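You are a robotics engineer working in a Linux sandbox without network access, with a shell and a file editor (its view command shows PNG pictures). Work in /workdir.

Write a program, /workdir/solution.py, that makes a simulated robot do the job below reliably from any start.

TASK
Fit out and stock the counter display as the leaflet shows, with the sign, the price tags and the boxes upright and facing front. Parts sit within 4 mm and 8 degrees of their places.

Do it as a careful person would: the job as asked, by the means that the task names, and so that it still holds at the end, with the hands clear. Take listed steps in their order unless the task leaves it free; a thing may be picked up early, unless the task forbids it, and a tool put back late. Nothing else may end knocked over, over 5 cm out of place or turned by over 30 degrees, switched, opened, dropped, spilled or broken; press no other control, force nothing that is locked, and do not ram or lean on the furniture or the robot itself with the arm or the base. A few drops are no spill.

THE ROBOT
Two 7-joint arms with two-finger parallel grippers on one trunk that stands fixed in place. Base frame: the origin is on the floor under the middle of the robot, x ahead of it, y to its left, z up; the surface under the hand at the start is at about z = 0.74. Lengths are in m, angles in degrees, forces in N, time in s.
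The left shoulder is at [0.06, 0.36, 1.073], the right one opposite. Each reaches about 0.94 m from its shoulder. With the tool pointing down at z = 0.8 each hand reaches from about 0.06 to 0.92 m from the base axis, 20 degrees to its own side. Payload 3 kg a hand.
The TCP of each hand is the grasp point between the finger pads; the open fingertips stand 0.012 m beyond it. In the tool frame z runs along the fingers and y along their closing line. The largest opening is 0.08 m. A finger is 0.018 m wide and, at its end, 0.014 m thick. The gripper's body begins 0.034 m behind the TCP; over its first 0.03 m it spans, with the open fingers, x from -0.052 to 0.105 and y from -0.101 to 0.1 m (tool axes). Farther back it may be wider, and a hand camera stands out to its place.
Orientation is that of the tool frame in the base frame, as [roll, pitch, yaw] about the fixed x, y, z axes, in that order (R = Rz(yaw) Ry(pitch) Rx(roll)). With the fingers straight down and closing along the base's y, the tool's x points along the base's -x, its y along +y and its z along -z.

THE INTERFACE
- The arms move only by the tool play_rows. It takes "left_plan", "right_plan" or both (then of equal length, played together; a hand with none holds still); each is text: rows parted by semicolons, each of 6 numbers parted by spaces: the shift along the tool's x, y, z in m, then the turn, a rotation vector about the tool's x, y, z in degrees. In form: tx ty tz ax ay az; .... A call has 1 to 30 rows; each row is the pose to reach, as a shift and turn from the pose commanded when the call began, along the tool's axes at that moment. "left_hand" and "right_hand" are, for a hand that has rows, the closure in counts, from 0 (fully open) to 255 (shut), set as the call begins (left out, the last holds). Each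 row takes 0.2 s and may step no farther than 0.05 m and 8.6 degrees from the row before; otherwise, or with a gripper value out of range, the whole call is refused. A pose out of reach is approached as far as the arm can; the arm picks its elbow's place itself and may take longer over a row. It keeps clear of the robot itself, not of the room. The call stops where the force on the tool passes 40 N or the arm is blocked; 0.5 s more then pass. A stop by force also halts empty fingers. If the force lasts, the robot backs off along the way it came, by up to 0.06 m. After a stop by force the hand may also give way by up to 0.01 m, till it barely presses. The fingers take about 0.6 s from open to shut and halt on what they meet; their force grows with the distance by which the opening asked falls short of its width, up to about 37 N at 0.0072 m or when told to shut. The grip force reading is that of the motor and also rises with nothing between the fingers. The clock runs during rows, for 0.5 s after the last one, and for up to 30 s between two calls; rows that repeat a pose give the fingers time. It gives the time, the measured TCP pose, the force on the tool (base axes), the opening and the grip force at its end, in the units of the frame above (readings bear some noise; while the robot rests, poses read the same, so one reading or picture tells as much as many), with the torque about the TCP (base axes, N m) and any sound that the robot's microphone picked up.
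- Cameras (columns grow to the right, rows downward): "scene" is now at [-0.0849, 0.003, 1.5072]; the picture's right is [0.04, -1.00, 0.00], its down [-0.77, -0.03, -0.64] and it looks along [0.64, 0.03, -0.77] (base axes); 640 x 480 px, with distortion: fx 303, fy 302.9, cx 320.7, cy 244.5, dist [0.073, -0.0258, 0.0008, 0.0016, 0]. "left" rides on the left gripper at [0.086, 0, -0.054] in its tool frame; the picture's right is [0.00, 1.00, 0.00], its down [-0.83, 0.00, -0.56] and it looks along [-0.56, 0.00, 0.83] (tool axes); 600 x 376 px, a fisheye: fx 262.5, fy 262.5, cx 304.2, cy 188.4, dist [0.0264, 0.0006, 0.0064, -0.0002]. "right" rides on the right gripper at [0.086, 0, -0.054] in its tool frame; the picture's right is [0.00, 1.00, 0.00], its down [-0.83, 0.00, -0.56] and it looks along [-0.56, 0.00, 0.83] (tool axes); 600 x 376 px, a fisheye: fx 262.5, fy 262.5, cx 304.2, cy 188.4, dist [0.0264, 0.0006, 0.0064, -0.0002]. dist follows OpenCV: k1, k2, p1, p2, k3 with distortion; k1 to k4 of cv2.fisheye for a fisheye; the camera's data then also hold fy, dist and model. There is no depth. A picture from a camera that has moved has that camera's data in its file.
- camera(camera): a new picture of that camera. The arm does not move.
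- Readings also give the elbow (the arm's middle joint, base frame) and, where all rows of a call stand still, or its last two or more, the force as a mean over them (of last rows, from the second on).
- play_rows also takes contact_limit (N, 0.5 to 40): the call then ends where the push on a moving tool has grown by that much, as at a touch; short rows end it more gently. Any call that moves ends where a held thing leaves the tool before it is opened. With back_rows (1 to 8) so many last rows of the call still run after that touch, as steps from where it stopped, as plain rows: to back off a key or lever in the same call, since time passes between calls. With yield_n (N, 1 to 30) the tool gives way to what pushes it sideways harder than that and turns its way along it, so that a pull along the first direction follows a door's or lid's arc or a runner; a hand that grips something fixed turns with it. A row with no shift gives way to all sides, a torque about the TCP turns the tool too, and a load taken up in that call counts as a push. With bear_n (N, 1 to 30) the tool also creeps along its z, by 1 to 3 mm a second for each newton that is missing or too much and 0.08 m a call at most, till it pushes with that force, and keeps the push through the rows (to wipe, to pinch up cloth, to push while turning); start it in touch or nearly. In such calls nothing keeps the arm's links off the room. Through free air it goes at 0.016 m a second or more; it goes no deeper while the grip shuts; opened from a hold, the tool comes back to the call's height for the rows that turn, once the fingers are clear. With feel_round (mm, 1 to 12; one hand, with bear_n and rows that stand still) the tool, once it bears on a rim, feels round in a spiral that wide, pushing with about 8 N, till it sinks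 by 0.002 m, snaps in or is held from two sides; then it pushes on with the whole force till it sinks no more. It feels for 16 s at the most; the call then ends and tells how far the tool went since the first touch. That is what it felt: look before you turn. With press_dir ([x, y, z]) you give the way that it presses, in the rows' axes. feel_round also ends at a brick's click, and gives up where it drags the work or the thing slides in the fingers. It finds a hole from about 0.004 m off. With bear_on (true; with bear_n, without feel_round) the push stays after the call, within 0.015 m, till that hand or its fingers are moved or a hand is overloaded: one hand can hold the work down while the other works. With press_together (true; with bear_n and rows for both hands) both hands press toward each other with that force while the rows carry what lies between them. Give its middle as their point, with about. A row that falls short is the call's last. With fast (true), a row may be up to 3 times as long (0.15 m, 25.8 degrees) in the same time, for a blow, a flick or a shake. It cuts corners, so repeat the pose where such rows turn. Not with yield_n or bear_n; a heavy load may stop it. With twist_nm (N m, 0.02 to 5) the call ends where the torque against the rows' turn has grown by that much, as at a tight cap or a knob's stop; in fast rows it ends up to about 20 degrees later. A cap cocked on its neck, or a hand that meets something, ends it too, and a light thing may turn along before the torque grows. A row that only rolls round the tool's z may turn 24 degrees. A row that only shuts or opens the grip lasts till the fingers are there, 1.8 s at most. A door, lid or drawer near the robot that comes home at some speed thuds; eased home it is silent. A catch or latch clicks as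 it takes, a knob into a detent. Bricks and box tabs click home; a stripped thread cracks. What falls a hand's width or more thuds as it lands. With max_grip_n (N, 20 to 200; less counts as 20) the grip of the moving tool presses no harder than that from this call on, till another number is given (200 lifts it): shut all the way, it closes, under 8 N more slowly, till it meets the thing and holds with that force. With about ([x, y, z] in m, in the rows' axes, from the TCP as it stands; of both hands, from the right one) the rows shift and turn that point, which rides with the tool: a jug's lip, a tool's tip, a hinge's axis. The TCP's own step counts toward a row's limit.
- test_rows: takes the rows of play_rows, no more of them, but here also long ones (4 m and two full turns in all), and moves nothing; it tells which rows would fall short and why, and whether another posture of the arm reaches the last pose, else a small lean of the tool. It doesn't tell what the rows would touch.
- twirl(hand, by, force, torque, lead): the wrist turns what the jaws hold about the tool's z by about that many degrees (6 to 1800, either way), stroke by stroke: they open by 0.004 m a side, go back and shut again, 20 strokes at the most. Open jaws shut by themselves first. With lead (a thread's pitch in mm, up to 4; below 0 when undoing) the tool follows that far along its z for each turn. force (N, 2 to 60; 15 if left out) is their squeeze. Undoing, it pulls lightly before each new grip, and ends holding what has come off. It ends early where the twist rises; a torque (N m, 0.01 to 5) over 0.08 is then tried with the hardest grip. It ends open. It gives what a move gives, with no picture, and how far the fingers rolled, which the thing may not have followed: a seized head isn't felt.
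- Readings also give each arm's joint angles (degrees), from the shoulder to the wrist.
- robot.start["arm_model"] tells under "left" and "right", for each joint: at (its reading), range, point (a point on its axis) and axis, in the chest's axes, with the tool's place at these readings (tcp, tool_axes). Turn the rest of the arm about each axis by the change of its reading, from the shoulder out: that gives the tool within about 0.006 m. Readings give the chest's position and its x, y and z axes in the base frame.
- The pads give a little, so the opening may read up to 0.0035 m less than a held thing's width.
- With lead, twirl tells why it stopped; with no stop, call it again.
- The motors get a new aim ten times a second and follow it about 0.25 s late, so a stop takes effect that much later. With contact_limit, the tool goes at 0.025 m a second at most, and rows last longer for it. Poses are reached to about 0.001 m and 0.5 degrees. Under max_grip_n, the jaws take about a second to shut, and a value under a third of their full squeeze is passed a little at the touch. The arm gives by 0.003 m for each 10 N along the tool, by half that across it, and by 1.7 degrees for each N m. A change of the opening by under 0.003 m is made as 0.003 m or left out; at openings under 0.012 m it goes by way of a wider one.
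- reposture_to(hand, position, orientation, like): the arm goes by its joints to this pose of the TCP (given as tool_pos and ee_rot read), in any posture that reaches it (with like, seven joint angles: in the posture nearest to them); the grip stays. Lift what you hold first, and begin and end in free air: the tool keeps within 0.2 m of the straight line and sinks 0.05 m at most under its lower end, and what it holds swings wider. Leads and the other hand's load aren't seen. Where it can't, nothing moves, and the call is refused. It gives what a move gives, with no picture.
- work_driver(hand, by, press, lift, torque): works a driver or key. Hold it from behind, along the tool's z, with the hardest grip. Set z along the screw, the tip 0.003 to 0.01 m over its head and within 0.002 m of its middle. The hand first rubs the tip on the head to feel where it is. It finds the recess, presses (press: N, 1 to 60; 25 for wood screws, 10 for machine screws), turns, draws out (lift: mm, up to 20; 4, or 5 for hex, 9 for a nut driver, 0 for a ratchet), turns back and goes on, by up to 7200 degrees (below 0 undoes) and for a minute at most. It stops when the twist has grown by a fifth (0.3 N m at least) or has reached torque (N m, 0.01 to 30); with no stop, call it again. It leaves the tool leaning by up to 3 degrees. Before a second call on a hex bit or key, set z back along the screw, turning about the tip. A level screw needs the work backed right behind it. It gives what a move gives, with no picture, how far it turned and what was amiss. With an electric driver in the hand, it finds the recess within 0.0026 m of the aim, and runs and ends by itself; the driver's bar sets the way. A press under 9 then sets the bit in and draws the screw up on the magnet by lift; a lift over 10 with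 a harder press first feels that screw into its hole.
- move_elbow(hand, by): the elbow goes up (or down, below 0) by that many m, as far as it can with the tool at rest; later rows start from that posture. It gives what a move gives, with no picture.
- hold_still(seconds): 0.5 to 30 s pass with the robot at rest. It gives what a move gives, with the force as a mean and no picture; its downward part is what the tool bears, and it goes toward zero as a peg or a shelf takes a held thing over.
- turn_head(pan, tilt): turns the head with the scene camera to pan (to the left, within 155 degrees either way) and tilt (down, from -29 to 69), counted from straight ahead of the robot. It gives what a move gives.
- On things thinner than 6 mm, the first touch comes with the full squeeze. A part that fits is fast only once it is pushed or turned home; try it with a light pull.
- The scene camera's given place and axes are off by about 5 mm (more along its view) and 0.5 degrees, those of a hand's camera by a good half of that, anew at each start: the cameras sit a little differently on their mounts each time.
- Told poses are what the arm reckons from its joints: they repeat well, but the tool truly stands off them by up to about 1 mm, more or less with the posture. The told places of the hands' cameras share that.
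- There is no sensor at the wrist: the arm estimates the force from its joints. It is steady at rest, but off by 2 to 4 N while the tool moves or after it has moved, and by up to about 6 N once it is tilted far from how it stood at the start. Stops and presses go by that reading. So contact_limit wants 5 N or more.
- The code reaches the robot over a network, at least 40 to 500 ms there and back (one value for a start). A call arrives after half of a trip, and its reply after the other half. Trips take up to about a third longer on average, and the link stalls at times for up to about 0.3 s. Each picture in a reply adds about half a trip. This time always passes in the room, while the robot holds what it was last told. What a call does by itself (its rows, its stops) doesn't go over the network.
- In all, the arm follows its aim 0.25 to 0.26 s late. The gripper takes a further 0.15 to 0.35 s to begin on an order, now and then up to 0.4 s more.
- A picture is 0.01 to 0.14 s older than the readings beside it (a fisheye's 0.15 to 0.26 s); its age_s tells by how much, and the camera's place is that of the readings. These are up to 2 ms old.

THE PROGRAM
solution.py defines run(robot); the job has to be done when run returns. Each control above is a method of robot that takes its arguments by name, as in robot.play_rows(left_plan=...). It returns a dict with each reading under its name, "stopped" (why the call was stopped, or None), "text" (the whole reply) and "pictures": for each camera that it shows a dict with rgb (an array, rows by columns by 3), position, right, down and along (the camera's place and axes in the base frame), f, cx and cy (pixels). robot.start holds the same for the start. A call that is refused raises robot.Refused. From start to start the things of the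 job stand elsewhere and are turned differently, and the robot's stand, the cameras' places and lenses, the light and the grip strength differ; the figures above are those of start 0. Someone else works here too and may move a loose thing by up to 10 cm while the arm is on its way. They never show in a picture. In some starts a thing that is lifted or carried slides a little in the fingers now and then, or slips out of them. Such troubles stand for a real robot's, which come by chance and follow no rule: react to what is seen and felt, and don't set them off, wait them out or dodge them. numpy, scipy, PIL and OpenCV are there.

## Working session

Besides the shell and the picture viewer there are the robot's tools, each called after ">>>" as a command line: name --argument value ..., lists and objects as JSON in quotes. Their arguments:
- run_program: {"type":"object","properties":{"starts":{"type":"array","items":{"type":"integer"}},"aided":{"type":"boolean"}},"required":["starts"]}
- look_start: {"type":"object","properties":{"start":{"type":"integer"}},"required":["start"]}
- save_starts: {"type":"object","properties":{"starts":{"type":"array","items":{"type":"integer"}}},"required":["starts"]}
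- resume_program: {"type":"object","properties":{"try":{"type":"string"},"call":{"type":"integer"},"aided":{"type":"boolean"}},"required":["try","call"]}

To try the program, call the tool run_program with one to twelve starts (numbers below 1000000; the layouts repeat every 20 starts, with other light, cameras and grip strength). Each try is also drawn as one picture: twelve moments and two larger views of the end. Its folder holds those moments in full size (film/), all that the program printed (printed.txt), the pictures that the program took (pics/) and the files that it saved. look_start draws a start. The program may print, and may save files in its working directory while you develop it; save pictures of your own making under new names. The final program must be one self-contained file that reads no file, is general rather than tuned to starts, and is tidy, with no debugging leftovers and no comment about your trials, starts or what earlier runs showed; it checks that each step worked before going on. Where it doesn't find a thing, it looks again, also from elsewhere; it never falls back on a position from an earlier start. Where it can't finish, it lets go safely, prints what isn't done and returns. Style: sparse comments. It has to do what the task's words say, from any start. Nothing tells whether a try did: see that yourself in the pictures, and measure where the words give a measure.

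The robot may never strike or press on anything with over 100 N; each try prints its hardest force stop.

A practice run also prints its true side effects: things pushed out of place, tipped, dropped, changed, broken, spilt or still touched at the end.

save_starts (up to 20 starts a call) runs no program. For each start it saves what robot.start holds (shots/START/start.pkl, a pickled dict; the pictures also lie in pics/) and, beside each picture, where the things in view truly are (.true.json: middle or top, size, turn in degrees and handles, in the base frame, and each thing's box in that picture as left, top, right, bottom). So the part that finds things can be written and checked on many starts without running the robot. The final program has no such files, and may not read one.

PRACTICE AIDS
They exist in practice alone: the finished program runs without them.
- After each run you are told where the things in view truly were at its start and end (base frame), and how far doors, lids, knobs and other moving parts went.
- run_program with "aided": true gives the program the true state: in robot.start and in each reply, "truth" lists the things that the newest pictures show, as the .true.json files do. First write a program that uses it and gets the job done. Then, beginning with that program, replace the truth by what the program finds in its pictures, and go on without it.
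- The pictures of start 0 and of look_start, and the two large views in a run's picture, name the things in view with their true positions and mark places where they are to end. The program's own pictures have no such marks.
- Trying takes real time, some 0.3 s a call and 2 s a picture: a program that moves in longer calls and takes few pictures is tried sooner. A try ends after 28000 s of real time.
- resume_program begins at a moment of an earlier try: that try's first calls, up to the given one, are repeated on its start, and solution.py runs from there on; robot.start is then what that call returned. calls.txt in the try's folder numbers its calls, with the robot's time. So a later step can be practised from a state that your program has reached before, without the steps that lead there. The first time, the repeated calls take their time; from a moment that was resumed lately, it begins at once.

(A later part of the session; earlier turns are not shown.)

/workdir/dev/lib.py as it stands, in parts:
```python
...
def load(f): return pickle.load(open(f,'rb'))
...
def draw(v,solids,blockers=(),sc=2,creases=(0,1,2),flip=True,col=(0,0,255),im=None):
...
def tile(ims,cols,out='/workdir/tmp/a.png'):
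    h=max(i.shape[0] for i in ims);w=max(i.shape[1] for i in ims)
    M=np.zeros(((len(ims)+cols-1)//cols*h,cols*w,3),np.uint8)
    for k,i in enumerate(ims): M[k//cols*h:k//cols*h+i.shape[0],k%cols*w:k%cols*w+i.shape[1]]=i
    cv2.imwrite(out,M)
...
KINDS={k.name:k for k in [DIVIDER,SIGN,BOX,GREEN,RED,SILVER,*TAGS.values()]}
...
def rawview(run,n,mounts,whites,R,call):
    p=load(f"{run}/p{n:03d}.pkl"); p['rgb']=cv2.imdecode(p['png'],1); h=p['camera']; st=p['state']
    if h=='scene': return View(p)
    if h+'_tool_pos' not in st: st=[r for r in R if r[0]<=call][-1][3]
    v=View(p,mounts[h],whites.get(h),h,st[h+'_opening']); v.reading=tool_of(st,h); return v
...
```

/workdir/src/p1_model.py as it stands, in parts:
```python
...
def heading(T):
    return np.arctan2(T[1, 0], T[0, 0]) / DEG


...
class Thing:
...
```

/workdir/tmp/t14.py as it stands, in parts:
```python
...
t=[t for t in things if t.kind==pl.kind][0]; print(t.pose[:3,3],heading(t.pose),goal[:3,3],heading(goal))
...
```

```bash
cd /workdir && cat src/p5_room.py
```

```text
# ---------------------------------------------------------------- what is where

PARK = {'left': shift(0.32, 0.62, 1.15) @ DOWN, 'right': shift(0.32, -0.62, 1.15) @ DOWN}
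FURNITURE = [block(0, 2000, -1500, 1500, 700, 748), block(1040, 2000, -1500, 1500, 700, 2000)]
RASTER = grid((400, 680), (0, 250, -250, 500, -500), [TABLE / MM + 30])
GROUPS = ((RED,), (GREEN,), (SILVER,), (BOX,), (SIGN, DIVIDER, *TAGS.values()))


def rim_points(thing):
    a, b, c = np.array(thing.kind.half) / MM
    return apply(thing.pose, grid(np.linspace(-a, a, 5), both([b + 1]), [12 if thing.kind.form == 'roll' else c + 1]))


def overlap(a, b):
    return clearance(a.pose[None], [Solid(np.eye(4), np.array(a.kind.half) * [0.9, 0.6, 0.6])], [b.solid])[0] < 0


class Room:
    """What is known of the things on the table, and the ways to find out more."""

    def __init__(self, body, kit):
        self.body, self.kit = body, kit
        self.display, self.fixtures, self.things = None, list(FURNITURE), []

    def obstacles(self, but=None):
        display = [] if self.display is None else placed(self.display, DISPLAY)
        return self.fixtures + display + [t.solid for t in self.things if t is not but]

    def blockers(self, thing):
        return self.obstacles(thing) + (holder(thing) if thing.kind.form == 'plate' else [])

    def missing(self, kind):
        return self.kit.count(kind) - sum(t.kind == kind for t in self.things)

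    def on_display(self, pose):
        return (abs(apply(inv(self.display), pose[:3, 3]))[:2] < BASE[0].half[:2]).all()

    def lowest(self, thing):
        """The height of a thing's middle when it is seated, which is less than its own if it is tipped."""
        return thing.pose[2, 3] - abs(thing.pose[2, 0]) * thing.kind.half[0]

    def park(self, hand):
        if differ(self.body.tool(hand), PARK[hand], 20, 10):
            self.body.travel(hand, PARK[hand], self.obstacles())
            self.body.untwist(hand)

    def go(self, hand, pose):
        self.park(other(hand))
        self.body.travel(hand, pose, self.obstacles())

    def overviews(self):
        """Pictures of the table from the head, with the hands out of the way."""
        for pan in (0, 25, -25):
            for hand in HANDS:
                self.park(hand)
            self.body.call('turn_head', pan=pan, tilt=50)
            yield self.body.look('scene')

    def look_at(self, centre, points, distance, hands=HANDS, yaw=0, asides=(0,), shun=None):
        body = self.body
        choices = [(cost + 2 * norm(centre - body.arms[hand].points[0]), hand, pose) for hand in hands
                   for cost, pose in body.vantages(hand, centre, points, distance, yaw, asides, self.obstacles(), shun)]
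        if not choices:
            raise Setback('there is no place to look from')
        _, hand, pose = min(choices, key=lambda c: c[0])
        self.go(hand, pose)
        body.untwist(hand)
        if body.opening(hand) < OPEN - 4 * MM:
            body.grip(hand, OPEN)
        return body.look(hand)

    def look_closely(self, thing, hands, yaw, shun=None):
        """A picture of one thing from above and, unless it is a roll, a little from its front."""
        front = np.sign((turn('z', yaw) @ DOWN)[:3, 1] @ thing.pose[:3, 1]) or 1
        asides = {'plate': (0.4, -0.4), 'box': (0.5, -0.5), 'roll': (0, 0.3, -0.3)}[thing.kind.form]
        top = raised(thing.pose, thing.kind.half[2] * 0.7)[:3, 3]
        distance = 0.155 + 0.7 * thing.kind.half[0]
        return self.look_at(top, rim_points(thing), distance, hands, yaw, [a * front for a in asides], shun)

    def survey(self):
        scene = next(self.overviews())
        for _, pose in spot_leaflet(scene)[:1]:
            self.fixtures += placed(pose, [LEAFLET._replace(half=LEAFLET.half + 0.015)])
        for kind in (SIGN, DIVIDER, BOX, SILVER, RED, GREEN):
            self.things += self.glimpse(scene, kind)[:self.missing(kind)]
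        self.find_display(scene)
        for kinds in GROUPS:
            rough = [t for t in self.things if t.kind in kinds]
            if rough:
                centre = np.mean([t.pose[:3, 3] for t in rough], 0) - np.array([0.03, 0, 0.02]) * (SIGN in kinds)
                view = self.look_at(centre, np.concatenate([rim_points(t) for t in rough]), 0.33)
                self.things = [t for t in self.things if t not in rough]
                for kind in kinds:
                    self.detect(view, kind, centre, 0.28)
        dev('survey', self)  #DEV
        for kinds in GROUPS[::-1]:
            clues = [t.pose[:3, 3] for t in self.things if t.kind in kinds]
            for kind in kinds:
                while self.missing(kind) and self.search(kind, clues and [np.mean(clues, 0)]):
                    pass

    def find_display(self, *scenes):
        """Measures the display, and with it the hand cameras; what stands on it moves along with it."""
        riders = [] if self.display is None else [(t, inv(self.display) @ t.pose) for t in self.things if self.on_display(t.pose)]
        points = grid((-220, -110, 0, 110, 220), (-150, 0, 150), [120])

        def assume(pose):
            self.display = pose
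            for thing, seat in riders:
                thing.pose = pose @ seat

        for scene in chain(scenes, self.overviews()):
            for _, rough in spot_display(scene)[:2]:
                assume(rough)
                views = [self.look_at(apply(rough, (0, 0, 0.05)), apply(rough, points), 0.31, [hand], side * yaw)
                         for hand, side in zip(HANDS, (1, -1)) for yaw in (20, -45, -110)]
                for _, pose in spot_display(views[1], rough)[:1]:
                    assume(pose)
                fit, mounts = calibrate(views, self.display, [t.solid for t in self.things])
                dev('calibrated', self, fit)  #DEV
                if fit.support > 0.5:
                    assume(fit.pose)
                    self.body.mounts = mounts
                    self.body.whites = {h: np.median([v.white for v in views if v.hand == h], 0) for h in HANDS}
                    return
        raise Setback('the display was not found')

    def glimpse(self, scene, kind):
        """Rough places of things of this kind that aren't known yet."""
        found = [Thing(kind, pose) for _, pose in spot(scene, kind, (0.55, 0, footing(kind)), 0.8, 4 * MM)]
        return [t for t in found if not any(known.kind == kind and overlap(t, known) for known in self.things)]

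    def detect(self, view, kind, centre, extent):
        """Adds the missing things of this kind that the picture shows; tells whether there were any."""
        found, before = [], len(self.things)
        for score, pose in spot(view, kind, (*centre[:2], footing(kind)), extent, 2 * MM):
            thing = Thing(kind, pose)
            fit = fit_thing([view], thing, self.blockers(thing), spread(10, 10, 0.3, 0, 0, 5))
            if fit.support > 0.55 and fit.count > 15:
                away = fit.pose[0, 1 if kind.form == 'plate' else 0] > 0
                found.append((score * fit.support, Thing(kind, fit.pose @ turn('z', 0 if away else 180))))
        for _, thing in sorted(found, key=lambda f: -f[0]):
            if self.missing(kind) and not any(overlap(thing, known) for known in self.things):
                self.things.append(thing)
        return len(self.things) > before

    def scan(self, kind, centre, yaw):
        with suppress(Setback):
            view = self.look_at(centre, centre + grid((-100, 0, 100), (-100, 0, 100), [40]), 0.3, yaw=yaw)
            dev('note', self, 'scan', kind.name, str(centre.round(2)))  #DEV
            return self.detect(view, kind, centre, 0.28)
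        return False

    def search(self, kind, clues=()):
        """Looks from one place after another for a missing thing; tells whether it turned up."""
        glimpses = (t.pose[:3, 3] for scene in self.overviews() for t in self.glimpse(scene, kind)[:2])
        spots = chain(product(clues, (60, -60, 0)), ((centre, 0) for centre in chain(glimpses, RASTER)))
        return any(self.scan(kind, centre, yaw) for centre, yaw in spots)

    def recover(self, thing, last_seen):
        self.things.remove(thing)
        self.search(thing.kind, [np.r_[last_seen[:2, 3], footing(thing.kind)]])

    def confirm(self, thing, hand, yaw):
        """Corrects a thing's pose by a close look, or by two where one leaves doubt; tells whether it is there."""
        views, blockers = [self.look_closely(thing, [hand], yaw)], self.blockers(thing)
        least = 0.42 if thing.kind.form == 'roll' else 0.55
        fit = fit_thing(views, thing, blockers, spread(4, 4, 0.5, 0, 0.5, 3))
        dev('measure', self, views[0], thing, fit)  #DEV
        if fit.support < least + 0.15 or fit.ends < 0.5 or differ(thing.pose, fit.pose, 2.8, 3):
            views.append(self.look_closely(thing, HANDS, yaw, views[0].eye))
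            fit = refit(views, thing, blockers, spread(6, 6, 0.5, 0, 0.3, 4))
            tipped = refit(views, thing, blockers, spread(6, 6, 3, 0, 3, 4))
            if tipped.support > fit.support + 0.12 and tipped.pose[2, 3] > self.lowest(thing) - 1.5 * MM:
                fit = tipped
            dev('again', self, views[1], thing, fit)  #DEV
        if fit.support < least or fit.ends < 0.4:
            self.recover(thing, thing.pose)
            return False
        thing.pose = fit.pose
        if thing.kind.form != 'roll' and thing.kind != DIVIDER:
            if any(faces_backward(view, thing, blockers) for view in views):
                dev('note', self, 'BACKWARD')  #DEV
                thing.pose = thing.pose @ turn('z', 180)
        return True
```

```bash
cd /workdir && cat src/p6_job.py; cat build.sh; cat dev/hooks.py; cat tmp/edit.py
```

```text
# ---------------------------------------------------------------- the job

# Where a hand holds a thing up, and where the other hand then looks at it from the side.
SHOW = {hand: shift(0.42, s * 0.13, 1.16) @ DOWN for hand, s in zip(HANDS, (1, -1))}
PEER = {hand: shift(0.42, s * 0.06, 1.17) @ turn('z', -s * 90) @ turn('y', -40) @ DOWN for hand, s in zip(HANDS, (1, -1))}


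class DisplayMoved(Setback):
    pass


def withdrawn(tool, kind, distance):
    return tool @ shift(z=-distance) if kind.form == 'roll' else raised(tool, distance)


class Carry:
    """One thing, from the fingers' closing on it till they let go."""

    def __init__(self, room, grasp):
        self.room, self.body, self.grasp = room, room.body, grasp
        self.hand, self.thing, self.kind = grasp.hand, grasp.thing, grasp.thing.kind
        self.clear = lift_height(self.kind) + 8 * MM
        self.body.grip(self.hand, 0)
        self.grip = inv(self.thing.pose) @ self.body.tool(self.hand)
        self.grip[1, 3] = grasp.pick[1, 3]
        self.first_grip, self.first_view = self.grip, self.body.look(self.hand)
        dev('gripped', room, self.first_view, self.thing, self.grip)  #DEV

    @property
    def held(self):
        return self.body.opening(self.hand) > 0.8 * self.kind.half[1]

    @property
    def pose(self):
        return self.body.tool(self.hand) @ inv(self.grip)

    def check(self):
        if not self.held:
            raise Setback('the fingers are empty')

    def headroom(self, tool):
        """How high over this pose the thing is clear even if it has slid down, as far as the arm reaches."""
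        heights = self.clear + np.array([45, 30, 15]) * MM
        return next((h for h in heights if self.body.reaches(self.hand, raised(tool, h))), self.clear)

    def rise(self):
        tool = self.body.tool(self.hand)
        self.body.line(self.hand, raised(tool, self.headroom(tool)))
        self.check()

    def bring(self, tool):
        """Carries the thing through free air, leaving room for it to slide."""
        load = Solid(inv(self.grip) @ shift(z=-12 * MM), np.array(self.kind.half) + [0, 0, 12 * MM])
        if self.kind.form == 'roll':
            load = load._replace(pose=inv(self.body.tool(self.hand)) @ raised(level(self.pose), -12 * MM))
        self.body.travel(self.hand, tool, self.room.obstacles(self.thing), load)
        self.check()

    def watch(self):
        """Takes a picture and notes how the thing now sits in the fingers."""
        view = self.body.look(self.hand)
        self.check()
        if self.kind.form == 'plate':
            self.grip = fit_held_plate(view, self.kind, self.grip, spread(4, 1, 0.7, 0.3, 0.7, 0.3))
        else:
            move, match = slide(self.first_view, view, self.kind, self.first_grip)
            dev('slide', self.room, move, match)  #DEV
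            if match > 0.6 and differ(np.eye(4), move, 1.5, 1.5):
                self.grip = self.first_grip @ inv(move)
        dev('watch', self.room, view, self.thing, self.grip)  #DEV
        return view

    def show(self):
        """Holds the thing up for the other hand's camera, to see how it sits in the fingers."""
        body, looker = self.body, other(self.hand)
        self.bring(SHOW[self.hand])
        hand = placed(body.tool(self.hand), hand_solids(body.opening(self.hand)))
        body.travel(looker, PEER[looker], self.room.obstacles(self.thing) + hand)
        starts = [shift(x * MM, 0, z * MM) @ turn('y', pitch) for x, z, pitch in product((0, -9, 9), (0, -8, -16), (0, -9, 9))]
        view = body.look(looker)
        fit = refit([view], Thing(self.kind, self.pose), hand, spread(6, 0.3, 6, 0, 6, 0), starts[1:])
        dev('shown', self.room, view, Thing(self.kind, self.pose), fit)  #DEV
        if fit.support > 0.5:
            self.grip = inv(fit.pose) @ body.tool(self.hand)
            self.first_grip, self.first_view = self.grip, body.look(self.hand)
        self.room.park(looker)

    def sight(self, target):
        """The target as a new picture shows it, if it lies on the display."""
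        room = self.room
        if not room.on_display(target):
            return target
        view = self.watch()
        ends = apply(target, np.outer((-1, 1), [self.kind.half[0], 0, 0]) - [0, 0, self.kind.half[2]])
        blockers = [t.solid for t in room.things if t is not self.thing]
        blockers.append(Solid(self.pose, np.array(self.kind.half) + 2 * MM))
        fit = fit_display(view, room.display, blockers, ends[(ends @ view.tool[:3, 0]).argmax()])
        dev('sight', room, fit)  #DEV
        if fit.support < 0.3:
            raise DisplayMoved('the display is not where it was')
        return fit.pose @ inv(room.display) @ target if self.kind.form == 'plate' else target

    def hover(self, target, height):
        self.body.settle(self.hand, raised(target @ self.grip, height))

    def lower(self, target, height, limit=7):
        """Creeps down till the thing is so high over target; tells how far short a touch stopped it."""
        stride = 2.5 * MM if self.kind.form == 'plate' else 4 * MM
        short = self.body.feel(self.hand, raised(target @ self.grip, height), limit, stride)
        dev('down', self.room, self.hand, self.thing, short)  #DEV
        self.check()
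        return short

    def insert(self, aim, target):
        """Lowers a plate into its slot; tells whether it went in."""
        rim = self.clear - 20 * MM
        if self.lower(aim, rim + 6 * MM) > 3 * MM:
            return False
        for aside in (0, 1.5, -1.5):
            aim = self.sight(target) @ shift(y=aside * MM)
            self.hover(aim, rim + 6 * MM)
            short = self.lower(aim, -2 * MM, 10)
            if short > 4.5 * MM:
                short = self.lower(aim, -2 * MM, 18)
            if short < rim - 3 * MM:
                return True
            self.body.line(self.hand, raised(self.body.tool(self.hand), 8 * MM))
        return False

    def deliver(self, target):
        """Takes the thing from where it is to target; if it won't go down there, looks at the grip and tries again."""
        if not self.held or abs(self.body.opening(self.hand) - 2 * self.kind.half[1]) > 8 * MM:
            raise Setback('the fingers missed it')
        for attempt in range(3):
            self.rise()
            if attempt:
                self.show()
            elif self.kind.form != 'plate':
                self.watch()
            height = self.headroom(target @ self.grip)
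            self.bring(raised(target @ self.grip, height))
            aim = self.sight(target)
            self.hover(aim, height)
            if self.insert(aim, target) if self.kind.form == 'plate' else self.lower(aim, -0.5 * MM) < 6 * MM:
                return
        raise Setback('it does not go into its place')

    def let_go(self, opening):
        self.body.grip(self.hand, opening)
        dev('open', self.room, self.hand, self.thing)  #DEV
        self.body.line(self.hand, withdrawn(self.body.tool(self.hand), self.kind, 35 * MM), stride=0.008)

    def put_back(self):
        """Returns the thing to where it came from, or else sets it down where it is."""
        if differ(self.pose, self.thing.pose, 2, 10):
            try:
                self.deliver(self.thing.pose)
            except Setback:
                self.body.feel(self.hand, raised(self.body.tool(self.hand), footing(self.kind) - self.pose[2, 3]), 12)
        self.let_go(self.grasp.wide)


class Job:
    def __init__(self, robot):
        self.steps, self.done, self.emptied = leaflet_steps(), {}, []
        self.failed, self.way = [], (HANDS[0], 0)
        self.body = Body(robot)
        self.room = Room(self.body, [place.kind for place in self.steps])

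    def stock(self, kind):
        """The things to choose from; a stray one on the display comes first."""
        things = [t for t in self.room.things if t.kind == kind and t not in self.done.values()]
        return [t for t in things if self.room.on_display(t.pose)] or things

    def stopovers(self, kind):
        """Free spots for changing hands or grips: a front cradle, or an emptied slot of the rack."""
        if kind.form == 'plate':
            poses = [t.pose for t in self.emptied if t.kind.half == kind.half]
        else:
            poses = [self.room.display @ seat_pose(kind, x, LOWER[0] - 31, LOWER[1]) for x in (-BAY, BAY)]
        spots = [Thing(kind, pose) for pose in poses]
        return [spot for spot in spots if not any(overlap(spot, thing) for thing in self.room.things)]

    def plan(self, place):
        """A grasp and the move's goal: the place, or a stopover from which the place is easier to serve."""
        room, arms, kind = self.room, self.body.arms, place.kind
        if not self.stock(kind) and not room.search(kind):
            raise Setback('it was not found')
        things, goal = self.stock(kind), room.display @ place.pose
        grasp = choose_grasp(arms, things, goal, room.obstacles, self.failed)
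        cost = grasp.cost if grasp else RULED_OUT
        if cost > 13 and not room.on_display(things[0].pose):
            for stopover in self.stopovers(kind):
                first = choose_grasp(arms, things, stopover.pose, room.obstacles, self.failed)
                second = first and choose_grasp(arms, [stopover], goal, lambda _: room.obstacles(first.thing))
                if second and max(first.cost, second.cost) + 3 < cost:
                    return first, stopover.pose
        if not grasp:
            raise Setback('no hand can take it there')
        return grasp, goal

    def approach(self, place):
        """Brings the open fingers just over a thing for this place, once it is seen to be there."""
        room, body, grasp, doubted = self.room, self.body, None, False
        for _ in range(6):
            if not grasp:
                grasp, goal = self.plan(place)
                dev('grasp', room, place, grasp, goal)  #DEV
            hand, thing, planned, self.way = grasp.hand, grasp.thing, grasp.thing.pose, (grasp.hand, grasp.side)
            if not room.confirm(thing, hand, twist(planned @ grasp.pick)) or differ(planned, thing.pose, 6, 4):
                grasp, doubted = None, False
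                continue
            above = withdrawn(thing.pose @ grasp.pick, thing.kind, thing.kind.half[2] - grasp.pick[2, 3] + 30 * MM)
            body.grip(hand, grasp.wide)
            room.go(hand, above)
            body.settle(hand, above)
            fit = fit_thing([body.look(hand)], thing, room.blockers(thing), spread(1.5, 2, 0.3, 0, 0, 1), (10, 7, 4, 3, 2))
            dev('near', room, None, thing, fit)  #DEV
            if doubted or (fit.support > 0.42 and fit.ends > 0.3 and not differ(thing.pose, fit.pose, 4, 3)):
                return grasp, goal
            doubted = True
        raise Setback('it is not where it was seen')

    def move(self, place):
        """Carries a thing to this place, or to a stopover on the way."""
        room, body = self.room, self.body
        grasp, goal = self.approach(place)
        hand, thing = grasp.hand, grasp.thing
        above, tool = body.tool(hand), thing.pose @ grasp.pick
        if body.feel(hand, tool, 7, 4 * MM) > 3 * MM:
            body.line(hand, above)
            raise Setback('the fingers met something')
        body.settle(hand, tool)
        carry, target = Carry(room, grasp), grasp.release @ grasp.grip @ inv(grasp.pick)
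        try:
            carry.deliver(target)
        except Setback as setback:
            dev('note', room, 'CARRY', str(setback))  #DEV
            body.call('hold_still', seconds=1)
            if carry.held:
                carry.put_back()
            else:
                lost = carry.pose
                carry.let_go(grasp.slack)
                room.recover(thing, lost)
            raise
        if not room.on_display(thing.pose):
            self.emptied.append(Thing(thing.kind, thing.pose))
        thing.pose = goal
        carry.let_go(grasp.slack)

    def filled(self, place, tolerance):
        """Looks whether a thing sits well in this place. A plate may lean a little in its slot."""
        room, seat, hand = self.room, self.room.display @ place.pose, self.way[0]
        for thing in self.stock(place.kind):
            if overlap(thing, Thing(place.kind, seat)):
                if not room.confirm(thing, hand, twist(self.body.tool(hand))):
                    raise Setback('it is not where it was put')
                error = abs(offset(seat, thing.pose)) * [1, 0.6 if place.kind.form == 'plate' else 1, 1, 1, 1, 1]
                if error[:3].max() < tolerance and error[3:].max() < 5 * DEG:
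                    self.done[place.name] = thing
                    return True
                dev('note', room, 'MISPLACED', fmt(offset(seat, thing.pose) / UN))  #DEV
        return False

    def fulfil(self, place):
        self.failed = []
        for attempt in range(8):
            try:
                if self.filled(place, (3.2 if attempt < 3 else 4) * MM):
                    return
                self.move(place)
            except Setback as setback:
                print(f'{place.name}: {setback}')
                dev('note', self.room, 'SETBACK', str(setback))  #DEV
                self.failed.append(self.way)
                if isinstance(setback, DisplayMoved):
                    self.room.find_display()
        raise Setback(f'gave up on the {place.name}')

    def work(self):
        self.room.survey()
        for place in self.steps:
            self.fulfil(place)


def run(robot):
    job = Job(robot)
    try:
        job.work()
    except Setback as setback:
        print('Stopping:', setback)
    for hand in HANDS:
        with suppress(Setback):
            job.room.park(hand)
    left = [place.name for place in job.steps if place.name not in job.done]
    print('Not done: ' + '; '.join(left) if left else 'The display is fitted out and stocked.')
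#!/bin/sh
# build.sh dev|final
cd /workdir
if [ "$1" = final ]; then cat src/p*.py | grep -v '#DEV' > solution.py; else cat src/p*.py dev/hooks.py > solution.py; fi
python3 -m py_compile solution.py && rm -rf __pycache__; wc -l solution.py


# ================= dev hooks
import pickle, time, traceback
LOG = open('log.txt', 'w'); REC = []; STATE = {'n': 0, 'truth': None, 'pic': None, 'calls': 0}
NAMES = {'sign': 'header sign', 'divider': 'shelf divider', 'box': 'mini cling film box', 'silver roll': 'mini cling film roll', 'red roll': 'snack bag roll'}
def log(*a): LOG.write(' '.join(str(x) for x in a) + '\n'); LOG.flush()
def fmt(v, d=1): return '[' + ' '.join('%.*f' % (d, x) for x in v) + ']'
UN = np.array([MM] * 3 + [DEG] * 3)
def vs_truth(kind, pose):
    name = NAMES.get(kind.name, kind.name.replace(' tag', ' price tag'))
    c = [t for t in STATE['truth'] or [] if t['name'] == name]
    if not c: return ''
    t = min(c, key=lambda t: norm(np.array(t['centre']) - pose[:3, 3])); e = apply(inv(level(pose)), t['centre']) / MM
    if norm(e) > 130: return ''
    return 'true%s y%.0f t%s' % (fmt(e), (t['yaw'] - heading(pose) + 90) % 180 - 90, t['tilt'])
class Spy:
    def __init__(s, r): s.r = r; s.start = r.start; s.Refused = r.Refused; STATE['truth'] = r.start.get('truth')
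    def __getattr__(s, name):
        f = getattr(s.r, name)
        def call(**kw):
            STATE['calls'] += 1
            try: r = f(**kw)
            except s.r.Refused as e: log('REFUSED', name, e); raise
            if r.get('truth'): STATE['truth'] = r['truth']
            if name == 'camera':
                STATE['n'] += 1; p = dict(r['pictures'][kw['camera']]); ok, png = cv2.imencode('.png', p.pop('rgb')); p['png'] = png
                p['state'] = {k: v for k, v in {**(REC[-1][3] if REC else s.start), **r}.items() if k not in ('pictures', 'text', 'arm_model')}; p['camera'] = kw['camera']
                pickle.dump(p, open('p%03d.pkl' % STATE['n'], 'wb'))
            elif name != 'test_rows':
                h = kw.get('hand') or ('left' if 'left_plan' in kw else 'right')
                REC.append((STATE['calls'], name, {k: v for k, v in kw.items()}, {k: v for k, v in r.items() if k != 'pictures'}))
                if name not in ('play_rows', 'turn_head'): log('   #%d' % STATE['calls'], name, h, r.get(h + '_joint angles'))
                if r['stopped'] and 'contact_limit' not in kw: log('   #%d STOP' % STATE['calls'], r['stopped'][:250])
                extra = [l for l in r['text'].split('\n') if 'sound' in l.lower() or 'heard' in l.lower()]
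                if extra: log('   #%d' % STATE['calls'], extra)
            return r
        return call
EV = []
def dev(what, room, *a):
    b = room.body; n = STATE['n']; ev = dict(what=what, pic=n, call=STATE['calls'], mounts=dict(b.mounts), whites=dict(b.whites), display=room.display,
        things=[(t.kind.name, t.pose.copy()) for t in room.things], truth=STATE['truth'])
    for x in a:
        if isinstance(x, Thing): ev['kind'] = x.kind.name; ev['pose'] = x.pose.copy(); ev['index'] = room.things.index(x) if x in room.things else None
        elif isinstance(x, Fit): ev['fit'] = tuple(x)
        elif isinstance(x, np.ndarray) and x.shape == (4, 4): ev['grip'] = x.copy()
    if what == 'measure' and room.on_display(a[1].pose): what = ev['what'] = 'post'
    elif what == 'measure': what = ev['what'] = 'pre'
    EV.append(ev); pre = '  %s p%d #%d' % (what, n, STATE['calls'])
    if what == 'calibrated':
        t = [t for t in STATE['truth'] or [] if t['name'] == 'counter display']
        log(pre, '%.2f' % a[0].support, fmt(a[0].pose[:3, 3] / MM), '%.1f' % heading(a[0].pose), t and (t[0]['centre'], t[0]['yaw']))
    elif what == 'survey': log(pre, len(room.things), '; '.join(t.kind.name[:3] + vs_truth(t.kind, t.pose)[4:-3] for t in room.things))
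    elif what == 'grasp':
        g = a[1]; z = g.grip[:3, 2]; ev['grasp'] = tuple(g._replace(thing=room.things.index(g.thing))); ev['place'] = a[0].name
        log('%s: %s c%.1f s%.0f cam%+d ln%.0f rl%.0f rel%s t=%.0f' % (a[0].name, g.hand[0], g.cost, g.grip[0, 3] / MM, np.sign(g.grip[0, 0]), np.arcsin(z[0]) / DEG, np.arctan2(z[1], -z[2]) / DEG, fmt(offset(room.display @ a[0].pose, g.release)[1:3] / MM, 0), b.reading['t']))
    elif what in ('pre', 'post', 'again', 'near', 'shown'):
        v, t, f = a; log(pre, 'sup%.2f' % f.support, fmt(offset(t.pose, f.pose) / UN), 'e%.2f' % f.ends, vs_truth(t.kind, f.pose))
    elif what in ('gripped', 'watch'):
        v, t, g = a[:3]; h = v.hand; T = b.tool(h) @ inv(g)
        if what == 'gripped': STATE['g0'] = g.copy()
        log(pre, 'op%.1f' % (b.opening(h) / MM), 'F' + fmt(b.reading[h + '_ft_force']), vs_truth(t.kind, T), 'd' + fmt(offset(inv(STATE['g0']), inv(g)) / UN))
    elif what == 'slide': log(pre, 'm%.2f' % a[1], fmt((offset(np.eye(4), a[0]) / UN)[[0, 2, 4]]))
    elif what == 'sight': log(pre, 'sup%.2f/%d' % (a[0].support, a[0].count), fmt((offset(room.display, a[0].pose) / UN)[[0, 1, 2, 5]]))
    elif what == 'down': log(pre, 'short%.1f' % (a[2] / MM), 'F' + fmt(b.reading[a[0] + '_ft_force']), (b.reading['stopped'] or '')[:30], 'q' + fmt(b.reading[a[0] + '_joint angles'], 0))
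    elif what == 'note': log(pre, *[x for x in a if isinstance(x, (str, int, float))])
_run = run
def run(robot):
    t0 = time.time()
    try: _run(Spy(robot))
    except Exception: log(traceback.format_exc()); print(traceback.format_exc()[-600:])
    pickle.dump((EV, REC), open('ev.pkl', 'wb')); log('real %.0f s cpu %.0f' % (time.time() - t0, time.process_time()))
def sub(f, a, b):
    s = open(f).read()
    assert s.count(a) == 1, (f, a, s.count(a))
    open(f, 'w').write(s.replace(a, b))
def between(f, a, b, new):
    s = open(f).read()
    i = s.index(a); j = s.index(b, i) if b else len(s)
    open(f, 'w').write(s[:i] + new + s[j:])
P1,P2,P3,P4,P5,P6=['/workdir/src/'+n for n in 'p1_model.py p2_vision.py p3_plan.py p4_body.py p5_room.py p6_job.py'.split()]
```

```bash
cd /workdir && ls runs | tail -20; cat dev/lib.py; cat dev/anom.py; d=$(ls -d runs/015_*71*); echo $d; ls $d | head; grep -n -B12 -A30 'fingers are empty' $d/log.txt | cut -c1-190 | tail -70
```

```text
012_start49
012_start54
012_start59
013_start47
014_start60
014_start62
014_start67
014_start68
015_start61
015_start63
015_start64
015_start65
015_start66
015_start69
015_start70
015_start71
015_start72
015_start73
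015_start87
015_start88
import sys,pickle,glob,time
for f in sorted(glob.glob('/workdir/src/p*.py')): exec(compile(open(f).read(),f,'exec'))
np.set_printoptions(precision=2,suppress=True,linewidth=170)
def load(f): return pickle.load(open(f,'rb'))
def tpose(t): return shift(*t['centre'])@turn('z',t['yaw'])
def tool_of(st,h): return frame(st[h+'_tool_pos'],Rotation.from_euler('xyz',st[h+'_ee_rot'],degrees=True).as_matrix())
def hand_of(name): return 'right' if name in('red','green','dr0','dr1','dr2','rackr') else 'left'
def dview(n,name,mounts=None):
    p=load(f'/workdir/data/{n}/{name}.pkl')
    if name=='scene': return View(p)
    h=hand_of(name); return View(p,mounts[h] if mounts else np.eye(4),None,h,p['state'][h+'_opening'])
KN={'header sign':SIGN,'shelf divider':DIVIDER,'mini cling film box':BOX,'mini cling film roll':SILVER,'snack bag roll':RED,**{c+' price tag':k for c,k in TAGS.items()}}
def truth(n): return load(f'/workdir/data/{n}/start.pkl')['truth']
def tdisp(TT):
    t=[t for t in TT if t['name']=='counter display'][0]; T=tpose(t); T[2,3]=TABLE; return T
def draw(v,solids,blockers=(),sc=2,creases=(0,1,2),flip=True,col=(0,0,255),im=None):
    if im is None:
        im=(np.clip(v.rgb*(0.6+0.4*v.usable[...,None])*190,0,255)).astype(np.uint8)[:,:,::-1]
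        im=cv2.resize(im,None,fx=sc,fy=sc,interpolation=cv2.INTER_CUBIC)
    for s in solids:
        P=outline(s,v.eye,creases)[0]
        if len(P):
            for u in (v.project(P[~hidden(P,v.eye,blockers)])+0.5)*sc-0.5:
                if abs(u).max()<5000: cv2.circle(im,(int(round(u[0])),int(round(u[1]))),1,col,-1)
    return np.ascontiguousarray(im[::-1,::-1]) if flip and v.fisheye else im
def tile(ims,cols,out='/workdir/tmp/a.png'):
    h=max(i.shape[0] for i in ims);w=max(i.shape[1] for i in ims)
    M=np.zeros(((len(ims)+cols-1)//cols*h,cols*w,3),np.uint8)
    for k,i in enumerate(ims): M[k//cols*h:k//cols*h+i.shape[0],k%cols*w:k%cols*w+i.shape[1]]=i
    cv2.imwrite(out,M)
def crop(v,solids,P,w=60,h=40,sc=5,more=()):
    im=draw(v,solids,sc=sc,flip=False); im=draw(v,more,sc=sc,flip=False,col=(0,255,0),im=im); u=v.project(np.array([P]))[0]*sc
    im=np.pad(im,((900,900),(900,900),(0,0))); x,y=int(u[0])+900,int(u[1])+900
    return np.ascontiguousarray(im[y-h*sc:y+h*sc,x-w*sc:x+w*sc][::-1,::-1])
def rview(run,n,ev=None):
    p=load(f'{run}/p{n:03d}.pkl'); p['rgb']=cv2.imdecode(p['png'],1); h=p['camera']
    if h=='scene': return View(p)
    st=p['state']
    if h+'_tool_pos' not in st: st=[r for r in load(f'{run}/ev.pkl')[1] if r[0]<=ev['call']][-1][3]
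    return View(p,ev['mounts'][h] if ev else np.eye(4),ev['whites'].get(h) if ev else None,h,st[h+'_opening'])
KINDS={k.name:k for k in [DIVIDER,SIGN,BOX,GREEN,RED,SILVER,*TAGS.values()]}
def evs(run): return load(f'{run}/ev.pkl')[0]
NAMES = {'sign': 'header sign', 'divider': 'shelf divider', 'box': 'mini cling film box', 'silver roll': 'mini cling film roll', 'red roll': 'snack bag roll'}
def true_of(e,pose,lim=0.02):
    name=NAMES.get(e['kind'],e['kind'].replace(' tag',' price tag'))
    c=[t for t in e['truth'] or [] if t['name']==name and norm(np.array(t['centre'])-pose[:3,3])<lim]
    return c[0] if c else None
def world(e,skip=True):
    ths=[Thing(KINDS[k],p) for i,(k,p) in enumerate(e['things']) if not(skip and i==e.get('index'))]
    return placed(e['display'],DISPLAY)+[t.solid for t in ths]
RUNS=sorted(glob.glob('/workdir/runs/01[01]_*'))
import os
def rawview(run,n,mounts,whites,R,call):
    p=load(f"{run}/p{n:03d}.pkl"); p['rgb']=cv2.imdecode(p['png'],1); h=p['camera']; st=p['state']
    if h=='scene': return View(p)
    if h+'_tool_pos' not in st: st=[r for r in R if r[0]<=call][-1][3]
    v=View(p,mounts[h],whites.get(h),h,st[h+'_opening']); v.reading=tool_of(st,h); return v
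def recal(run,E,R):
    if not os.path.exists(run+'/recal.pkl'):
        e=E[0]; vs=[rawview(run,n,{h:np.eye(4) for h in HANDS},e['whites'],R,3) for n in range(2,8)]
        f,m=calibrate(vs,e['fit'][0],[Thing(KINDS[k],p).solid for k,p in e['things']]); pickle.dump((f.pose,m),open(run+'/recal.pkl','wb'))
    return load(run+'/recal.pkl')
def each(whats,form=None,runs=None):
    for run in runs or RUNS:
        E,R=load(run+'/ev.pkl'); old=run.split('/')[-1]<'012'
        if old: disp,mounts=recal(run,E,R)
        for e in E:
            if e['what'] in whats and (form is None or KINDS[e['kind']].form in form):
                if old: e['mounts'],e['display']=mounts,disp
                e['run']=run; e['R']=R; e['E']=E
                yield e,rawview(run,e['pic'],e['mounts'],e['whites'],R,e['call'])
import sys,re,glob
import numpy as np
last=''
def vec(s): return np.array([float(x) for x in s.split()])
for run in sorted(sum([glob.glob('/workdir/runs/'+a) for a in sys.argv[1:]],[])):
    print('==',run.split('/')[-1]); head=cur=''
    for l in open(run+'/log.txt'):
        l=l.rstrip(); bad=False
        if not l.startswith(' '):
            if re.match(r'[a-z ,]+: [lr] c',l): head=cur=l; continue
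            bad=True
        if 'reposture' in l or 'hold_still' in l or ' STOP ' in l and 'held thing' in l or 'SETBACK stopped' in l or l.startswith('real'): continue
        w=l.split()[0] if l.split() else ''
        m=re.search(r'true\[([^\]]*)\] y(\S+) t(\S+)',l)
        if m and w in('pre','post','gripped','watch'):
            e=vec(m.group(1))
            if norm:=np.linalg.norm(e):
                if 'roll' in cur: bad|= (abs(e[0])>4 or abs(e[1])>3 or abs(e[2])>3) and norm<25
                else: bad|=abs(e).max()>2.9 or abs(float(m.group(2)))>2 or (float(m.group(3))>2 and w!='watch')
        if w in('pre','post'):
            m=re.search(r'sup(\S+) \[([^\]]*)\]',l); e=vec(m.group(2))
            bad|=float(m.group(1))<0.5 or abs(e[:3]).max()>(5 if w=='pre' else 4) or abs(e[3:]).max()>2.5
        if w in('shown',): bad=True
        if w=='again':
            m=re.search(r'sup(\S+) \[([^\]]*)\]',l); e=vec(m.group(2)); bad|=float(m.group(1))<0.55 or abs(e[:3]).max()>4.5 or abs(e[3:]).max()>2.5
        if w=='near':
            m=re.search(r'sup(\S+) \[([^\]]*)\] e(\S+)',l); e=vec(m.group(2)); bad|=float(m.group(1))<0.42 or float(m.group(3))<0.3 or np.linalg.norm(e[:3])>4
        if w=='slide':
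            m=re.search(r' m(\S+) \[([^\]]*)\]',l); bad|=abs(vec(m.group(2))).max()>3 and float(m.group(1))>0.6
        if w=='watch': bad|=abs(vec(re.search(r' d\[([^\]]*)\]',l).group(1))).max()>3.5
        if w=='sight': bad|=float(re.search(r'sup([\d.]+)',l).group(1))<0.4
        if w=='down': bad|=float(re.search(r'short(\S+)',l).group(1))>4.5
        if w in('note',) or 'STOP' in l or 'REFUSED' in l or w.startswith('#'): bad=True
        if bad:
            if head: print(head); head=''
            l=l.replace('; the commanded pose is now the measured one','')
            if l[l.find('#'):]!=last[last.find('#'):]: print(l[:150])
            last=l
runs/015_start71
calls.txt
ev.pkl
film
film.png
log.txt
p001.pkl
p002.pkl
p003.pkl
p004.pkl
p005.pkl
```

```bash
cd /workdir && tail -50 runs/015_start71/log.txt | cut -c1-190
```

```text
  post p60 #298 sup0.96 [-0.3 0.3 0.1 -0.0 -0.4 -0.4] e0.90 true[-0.1 -0.7 0.3] y1 t0
box, front: l c4.4 s-32 cam-1 ln0 rl0 rel[0 0] t=601
  pre p61 #300 sup0.94 [0.4 -0.1 -0.2 -0.0 0.2 -0.1] e1.00 true[-1.0 -0.8 -0.1] y0 t0
  near p62 #306 sup0.96 [-0.1 -0.3 -0.2 -0.0 -0.0 0.1] e0.70 true[-0.9 -0.5 0.1] y0 t0
  gripped p63 #312 op44.9 F[1.0 0.0 -0.7] true[-1.0 -0.7 0.9] y0 t0 d[0.0 0.0 0.0 -0.0 -0.0 0.0]
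   #313 STOP stopped in row 8 (left hand): the held thing left the tool; the commanded pose is now the measured one
  note p63 #313 CARRY stopped in row 8 (left hand): the held thing left the tool; the commanded pose is now the measured one
   #314 hold_still right [-45.8, -34.7, 0.8, 139.9, 0.2, 74.8, -45.3]
  note p64 #319 scan box [0.7  0.46 0.77]
  note p64 #319 SETBACK stopped in row 8 (left hand): the held thing left the tool; the commanded pose is now the measured one
box, front: l c7.2 s-33 cam-1 ln0 rl0 rel[0 0] t=641
  pre p65 #321 sup0.99 [0.6 -0.3 -0.1 0.0 -0.0 -0.1] e1.00 true[-0.7 -0.6 -0.2] y-0 t0
  near p66 #327 sup0.97 [-0.2 -0.2 -0.4 -0.0 -0.0 0.1] e0.84 true[-0.5 -0.4 0.1] y-0 t0
  gripped p67 #333 op44.9 F[0.5 0.0 1.6] true[-0.8 0.2 -0.2] y-0 t0 d[0.0 -0.0 0.0 0.0 -0.0 -0.0]
  slide p68 #335 m0.97 [0.0 0.0 0.0]
  watch p68 #335 op44.9 F[0.4 -0.2 0.3] true[-1.4 -0.1 0.3] y-0 t0 d[0.0 -0.0 0.0 0.0 -0.0 -0.0]
  slide p69 #337 m0.95 [-0.1 -0.0 0.1]
  watch p69 #337 op44.9 F[0.9 0.9 -0.6] true[-0.2 -0.2 0.4] y-0 t0 d[0.0 -0.0 0.0 0.0 -0.0 -0.0]
  sight p69 #337 sup0.53/354 [1.6 -0.6 -0.0 0.0]
  down p69 #341 short1.4 F[0.0 -0.6 3.8]  q[5 30 6 110 -5 40 -78]
  post p70 #346 sup0.97 [-0.7 1.1 0.1 -0.0 -0.2 -0.1] e0.92 true[-0.3 -0.6 0.3] y0 t0
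box, top back: l c2.0 s-33 cam-1 ln0 rl0 rel[-0 0] t=704
  pre p71 #348 sup0.93 [0.2 -0.5 -0.3 0.0 0.4 -0.2] e0.98 true[-1.3 -0.5 0.0] y-0 t0
  near p72 #354 sup0.91 [0.0 -0.4 -0.3 -0.0 -0.0 0.2] e0.89 true[-1.3 -0.1 0.3] y-0 t0
  gripped p73 #360 op44.9 F[1.1 0.7 1.0] true[-1.3 -0.3 -0.2] y-0 t0 d[0.0 0.0 0.0 0.0 -0.0 -0.0]
  slide p74 #362 m0.97 [0.0 0.0 0.0]
  watch p74 #362 op44.9 F[0.6 0.5 -1.2] true[-1.4 -0.3 0.6] y-0 t0 d[0.0 0.0 0.0 0.0 -0.0 -0.0]
  slide p75 #365 m0.95 [0.0 0.0 0.0]
  watch p75 #365 op44.9 F[0.2 0.1 -0.6] true[-0.7 0.1 0.1] y-0 t0 d[0.0 0.0 0.0 0.0 -0.0 -0.0]
  sight p75 #365 sup0.63/360 [0.7 -0.6 -0.0 -0.1]
  down p75 #369 short1.4 F[0.0 0.5 1.7]  q[7 35 4 93 -3 52 -79]
  post p76 #374 sup0.92 [-0.8 0.5 0.0 -0.0 -0.3 -0.0] e0.97 true[0.5 -0.9 0.3] y0 t0
box, top front: l c5.4 s-79 cam-1 ln10 rl0 rel[0 0] t=759
  pre p77 #376 sup0.91 [0.2 -0.3 -0.2 0.0 0.3 -0.2] e1.00 true[-1.3 -0.7 -0.0] y1 t0
  near p78 #382 sup0.89 [-0.2 -0.1 -0.4 0.0 -0.0 0.3] e1.00 true[-1.2 -0.6 0.3] y0 t0
  gripped p79 #388 op44.9 F[0.7 0.8 0.8] true[-0.4 -0.1 -0.1] y1 t0 d[0.0 -0.0 -0.0 0.0 0.0 -0.0]
   #389 STOP stopped in row 10 (left hand): the held thing left the tool; the commanded pose is now the measured one
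  note p79 #389 CARRY stopped in row 10 (left hand): the held thing left the tool; the commanded pose is now the measured one
   #390 hold_still right [-45.7, -34.7, 0.7, 139.9, 0.1, 74.8, -45.3]
  note p80 #395 scan box [0.69 0.39 0.77]
  note p80 #395 SETBACK stopped in row 10 (left hand): the held thing left the tool; the commanded pose is now the measured one
  note p80 #395 SETBACK no hand can take it there
  note p80 #395 SETBACK no hand can take it there
  note p80 #395 SETBACK no hand can take it there
  note p80 #395 SETBACK no hand can take it there
  note p80 #395 SETBACK no hand can take it there
  note p80 #395 SETBACK no hand can take it there
  note p80 #395 SETBACK no hand can take it there
   #397 reposture_to left [-45.8, -35.2, 0.5, 140.8, 0.7, 74.2, -45.3]
real 1427 s cpu 478
```

```bash
cd /workdir && cat > tmp/t21.py <<'EOF'
exec(open('dev/lib.py').read())
run='runs/015_start71'
E,R=load(run+'/ev.pkl')
g=[e for e in E if e['what']=='grasp'][-1]; print(g['grasp'][:3]); 
for e in (g,E[-1]):
  for k,p in e['things']:
    if k=='box': print(k,p[:3,3],heading(p))
  print()
print([ (t['name'],t['centre'],t['yaw'],t['tilt']) for t in E[-1]['truth'] if 'box' in t['name']])
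print(E[-1]['display'],heading(E[-1]['display']))
e=E[-1]
v=rawview(run,80,e['mounts'],e['whites'],R,e['call'])
tile([draw(v,[Thing(KINDS[k],p).solid for k,p in e['things'] if k=='box'],sc=2)],1)
EOF
python3 tmp/t21.py; cat tmp/t14.py
```

```text
(np.float64(5.443210640103512), 'left', 0)
box [0.74 0.21 0.85] -91.68876501103745
box [0.68 0.21 0.85] -91.45776252991075
box [0.69 0.39 0.77] -0.30379577995147666
box [0.74 0.21 0.89] -91.33605856897348

box [0.74 0.21 0.85] -91.68876501103745
box [0.68 0.21 0.85] -91.45776252991075
box [0.74 0.21 0.89] -91.33605856897348
box [0.86 0.23 0.77] 89.28506871242507

[('mini cling film box', [0.681, 0.387, 0.766], -4.0, 0), ('mini cling film box', [0.739, 0.207, 0.892], -91.0, 0), ('mini cling film box', [0.679, 0.209, 0.847], -91.0, 0), ('mini cling film box', [0.742, 0.206, 0.847], -91.0, 0)]
[[-0.02  1.   -0.    0.63]
 [-1.   -0.02 -0.    0.1 ]
 [-0.    0.    1.    0.74]
 [ 0.    0.    0.    1.  ]] -91.31285080831543
exec(open('/workdir/dev/lib.py').read())
E=evs('runs/014_start67'); e=E[-1]
things=[Thing(KINDS[k],p) for k,p in e['things']]; D=e['display']
st=load('data/7/start.pkl'); arms={h:Arm(st,h) for h in HANDS}
pl=[p for p in leaflet_steps() if p.name=='red tag'][0]; goal=D@pl.pose
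t=[t for t in things if t.kind==pl.kind][0]; print(t.pose[:3,3],heading(t.pose),goal[:3,3],heading(goal))
sc=rview('runs/014_start67',1); L=placed(spot_leaflet(sc)[0][1],[LEAFLET._replace(half=LEAFLET.half+0.015)]); print('leaflet',L[0].pose[:3,3],heading(L[0].pose))
for nm,fix in (('all',FURNITURE+L),('nowall',FURNITURE[:1]+L),('noleaf',FURNITURE)):
    obs=lambda x:fix+placed(D,DISPLAY)+[u.solid for u in things if u is not x]
    for g in search_grasps(arms,[t],goal,obs,[],True):
        z=g.grip[:3,2]; T=np.array([t.pose@g.pick,g.release@g.grip]); a=arms[g.hand]
        print(nm,g.hand,g.side,'%.1f'%g.cost,g.grip[:3,3]/MM,'ln%.0f'%(np.arcsin(z[0])/DEG),a.strain(T),a.strain(raised(T,0.035)),a.solve(T)[0][:,3]/DEG,clearance(T,PALM+WRIST,obs(t))/MM)
    break
print([ (h,arms[h].points[0]) for h in HANDS])
```

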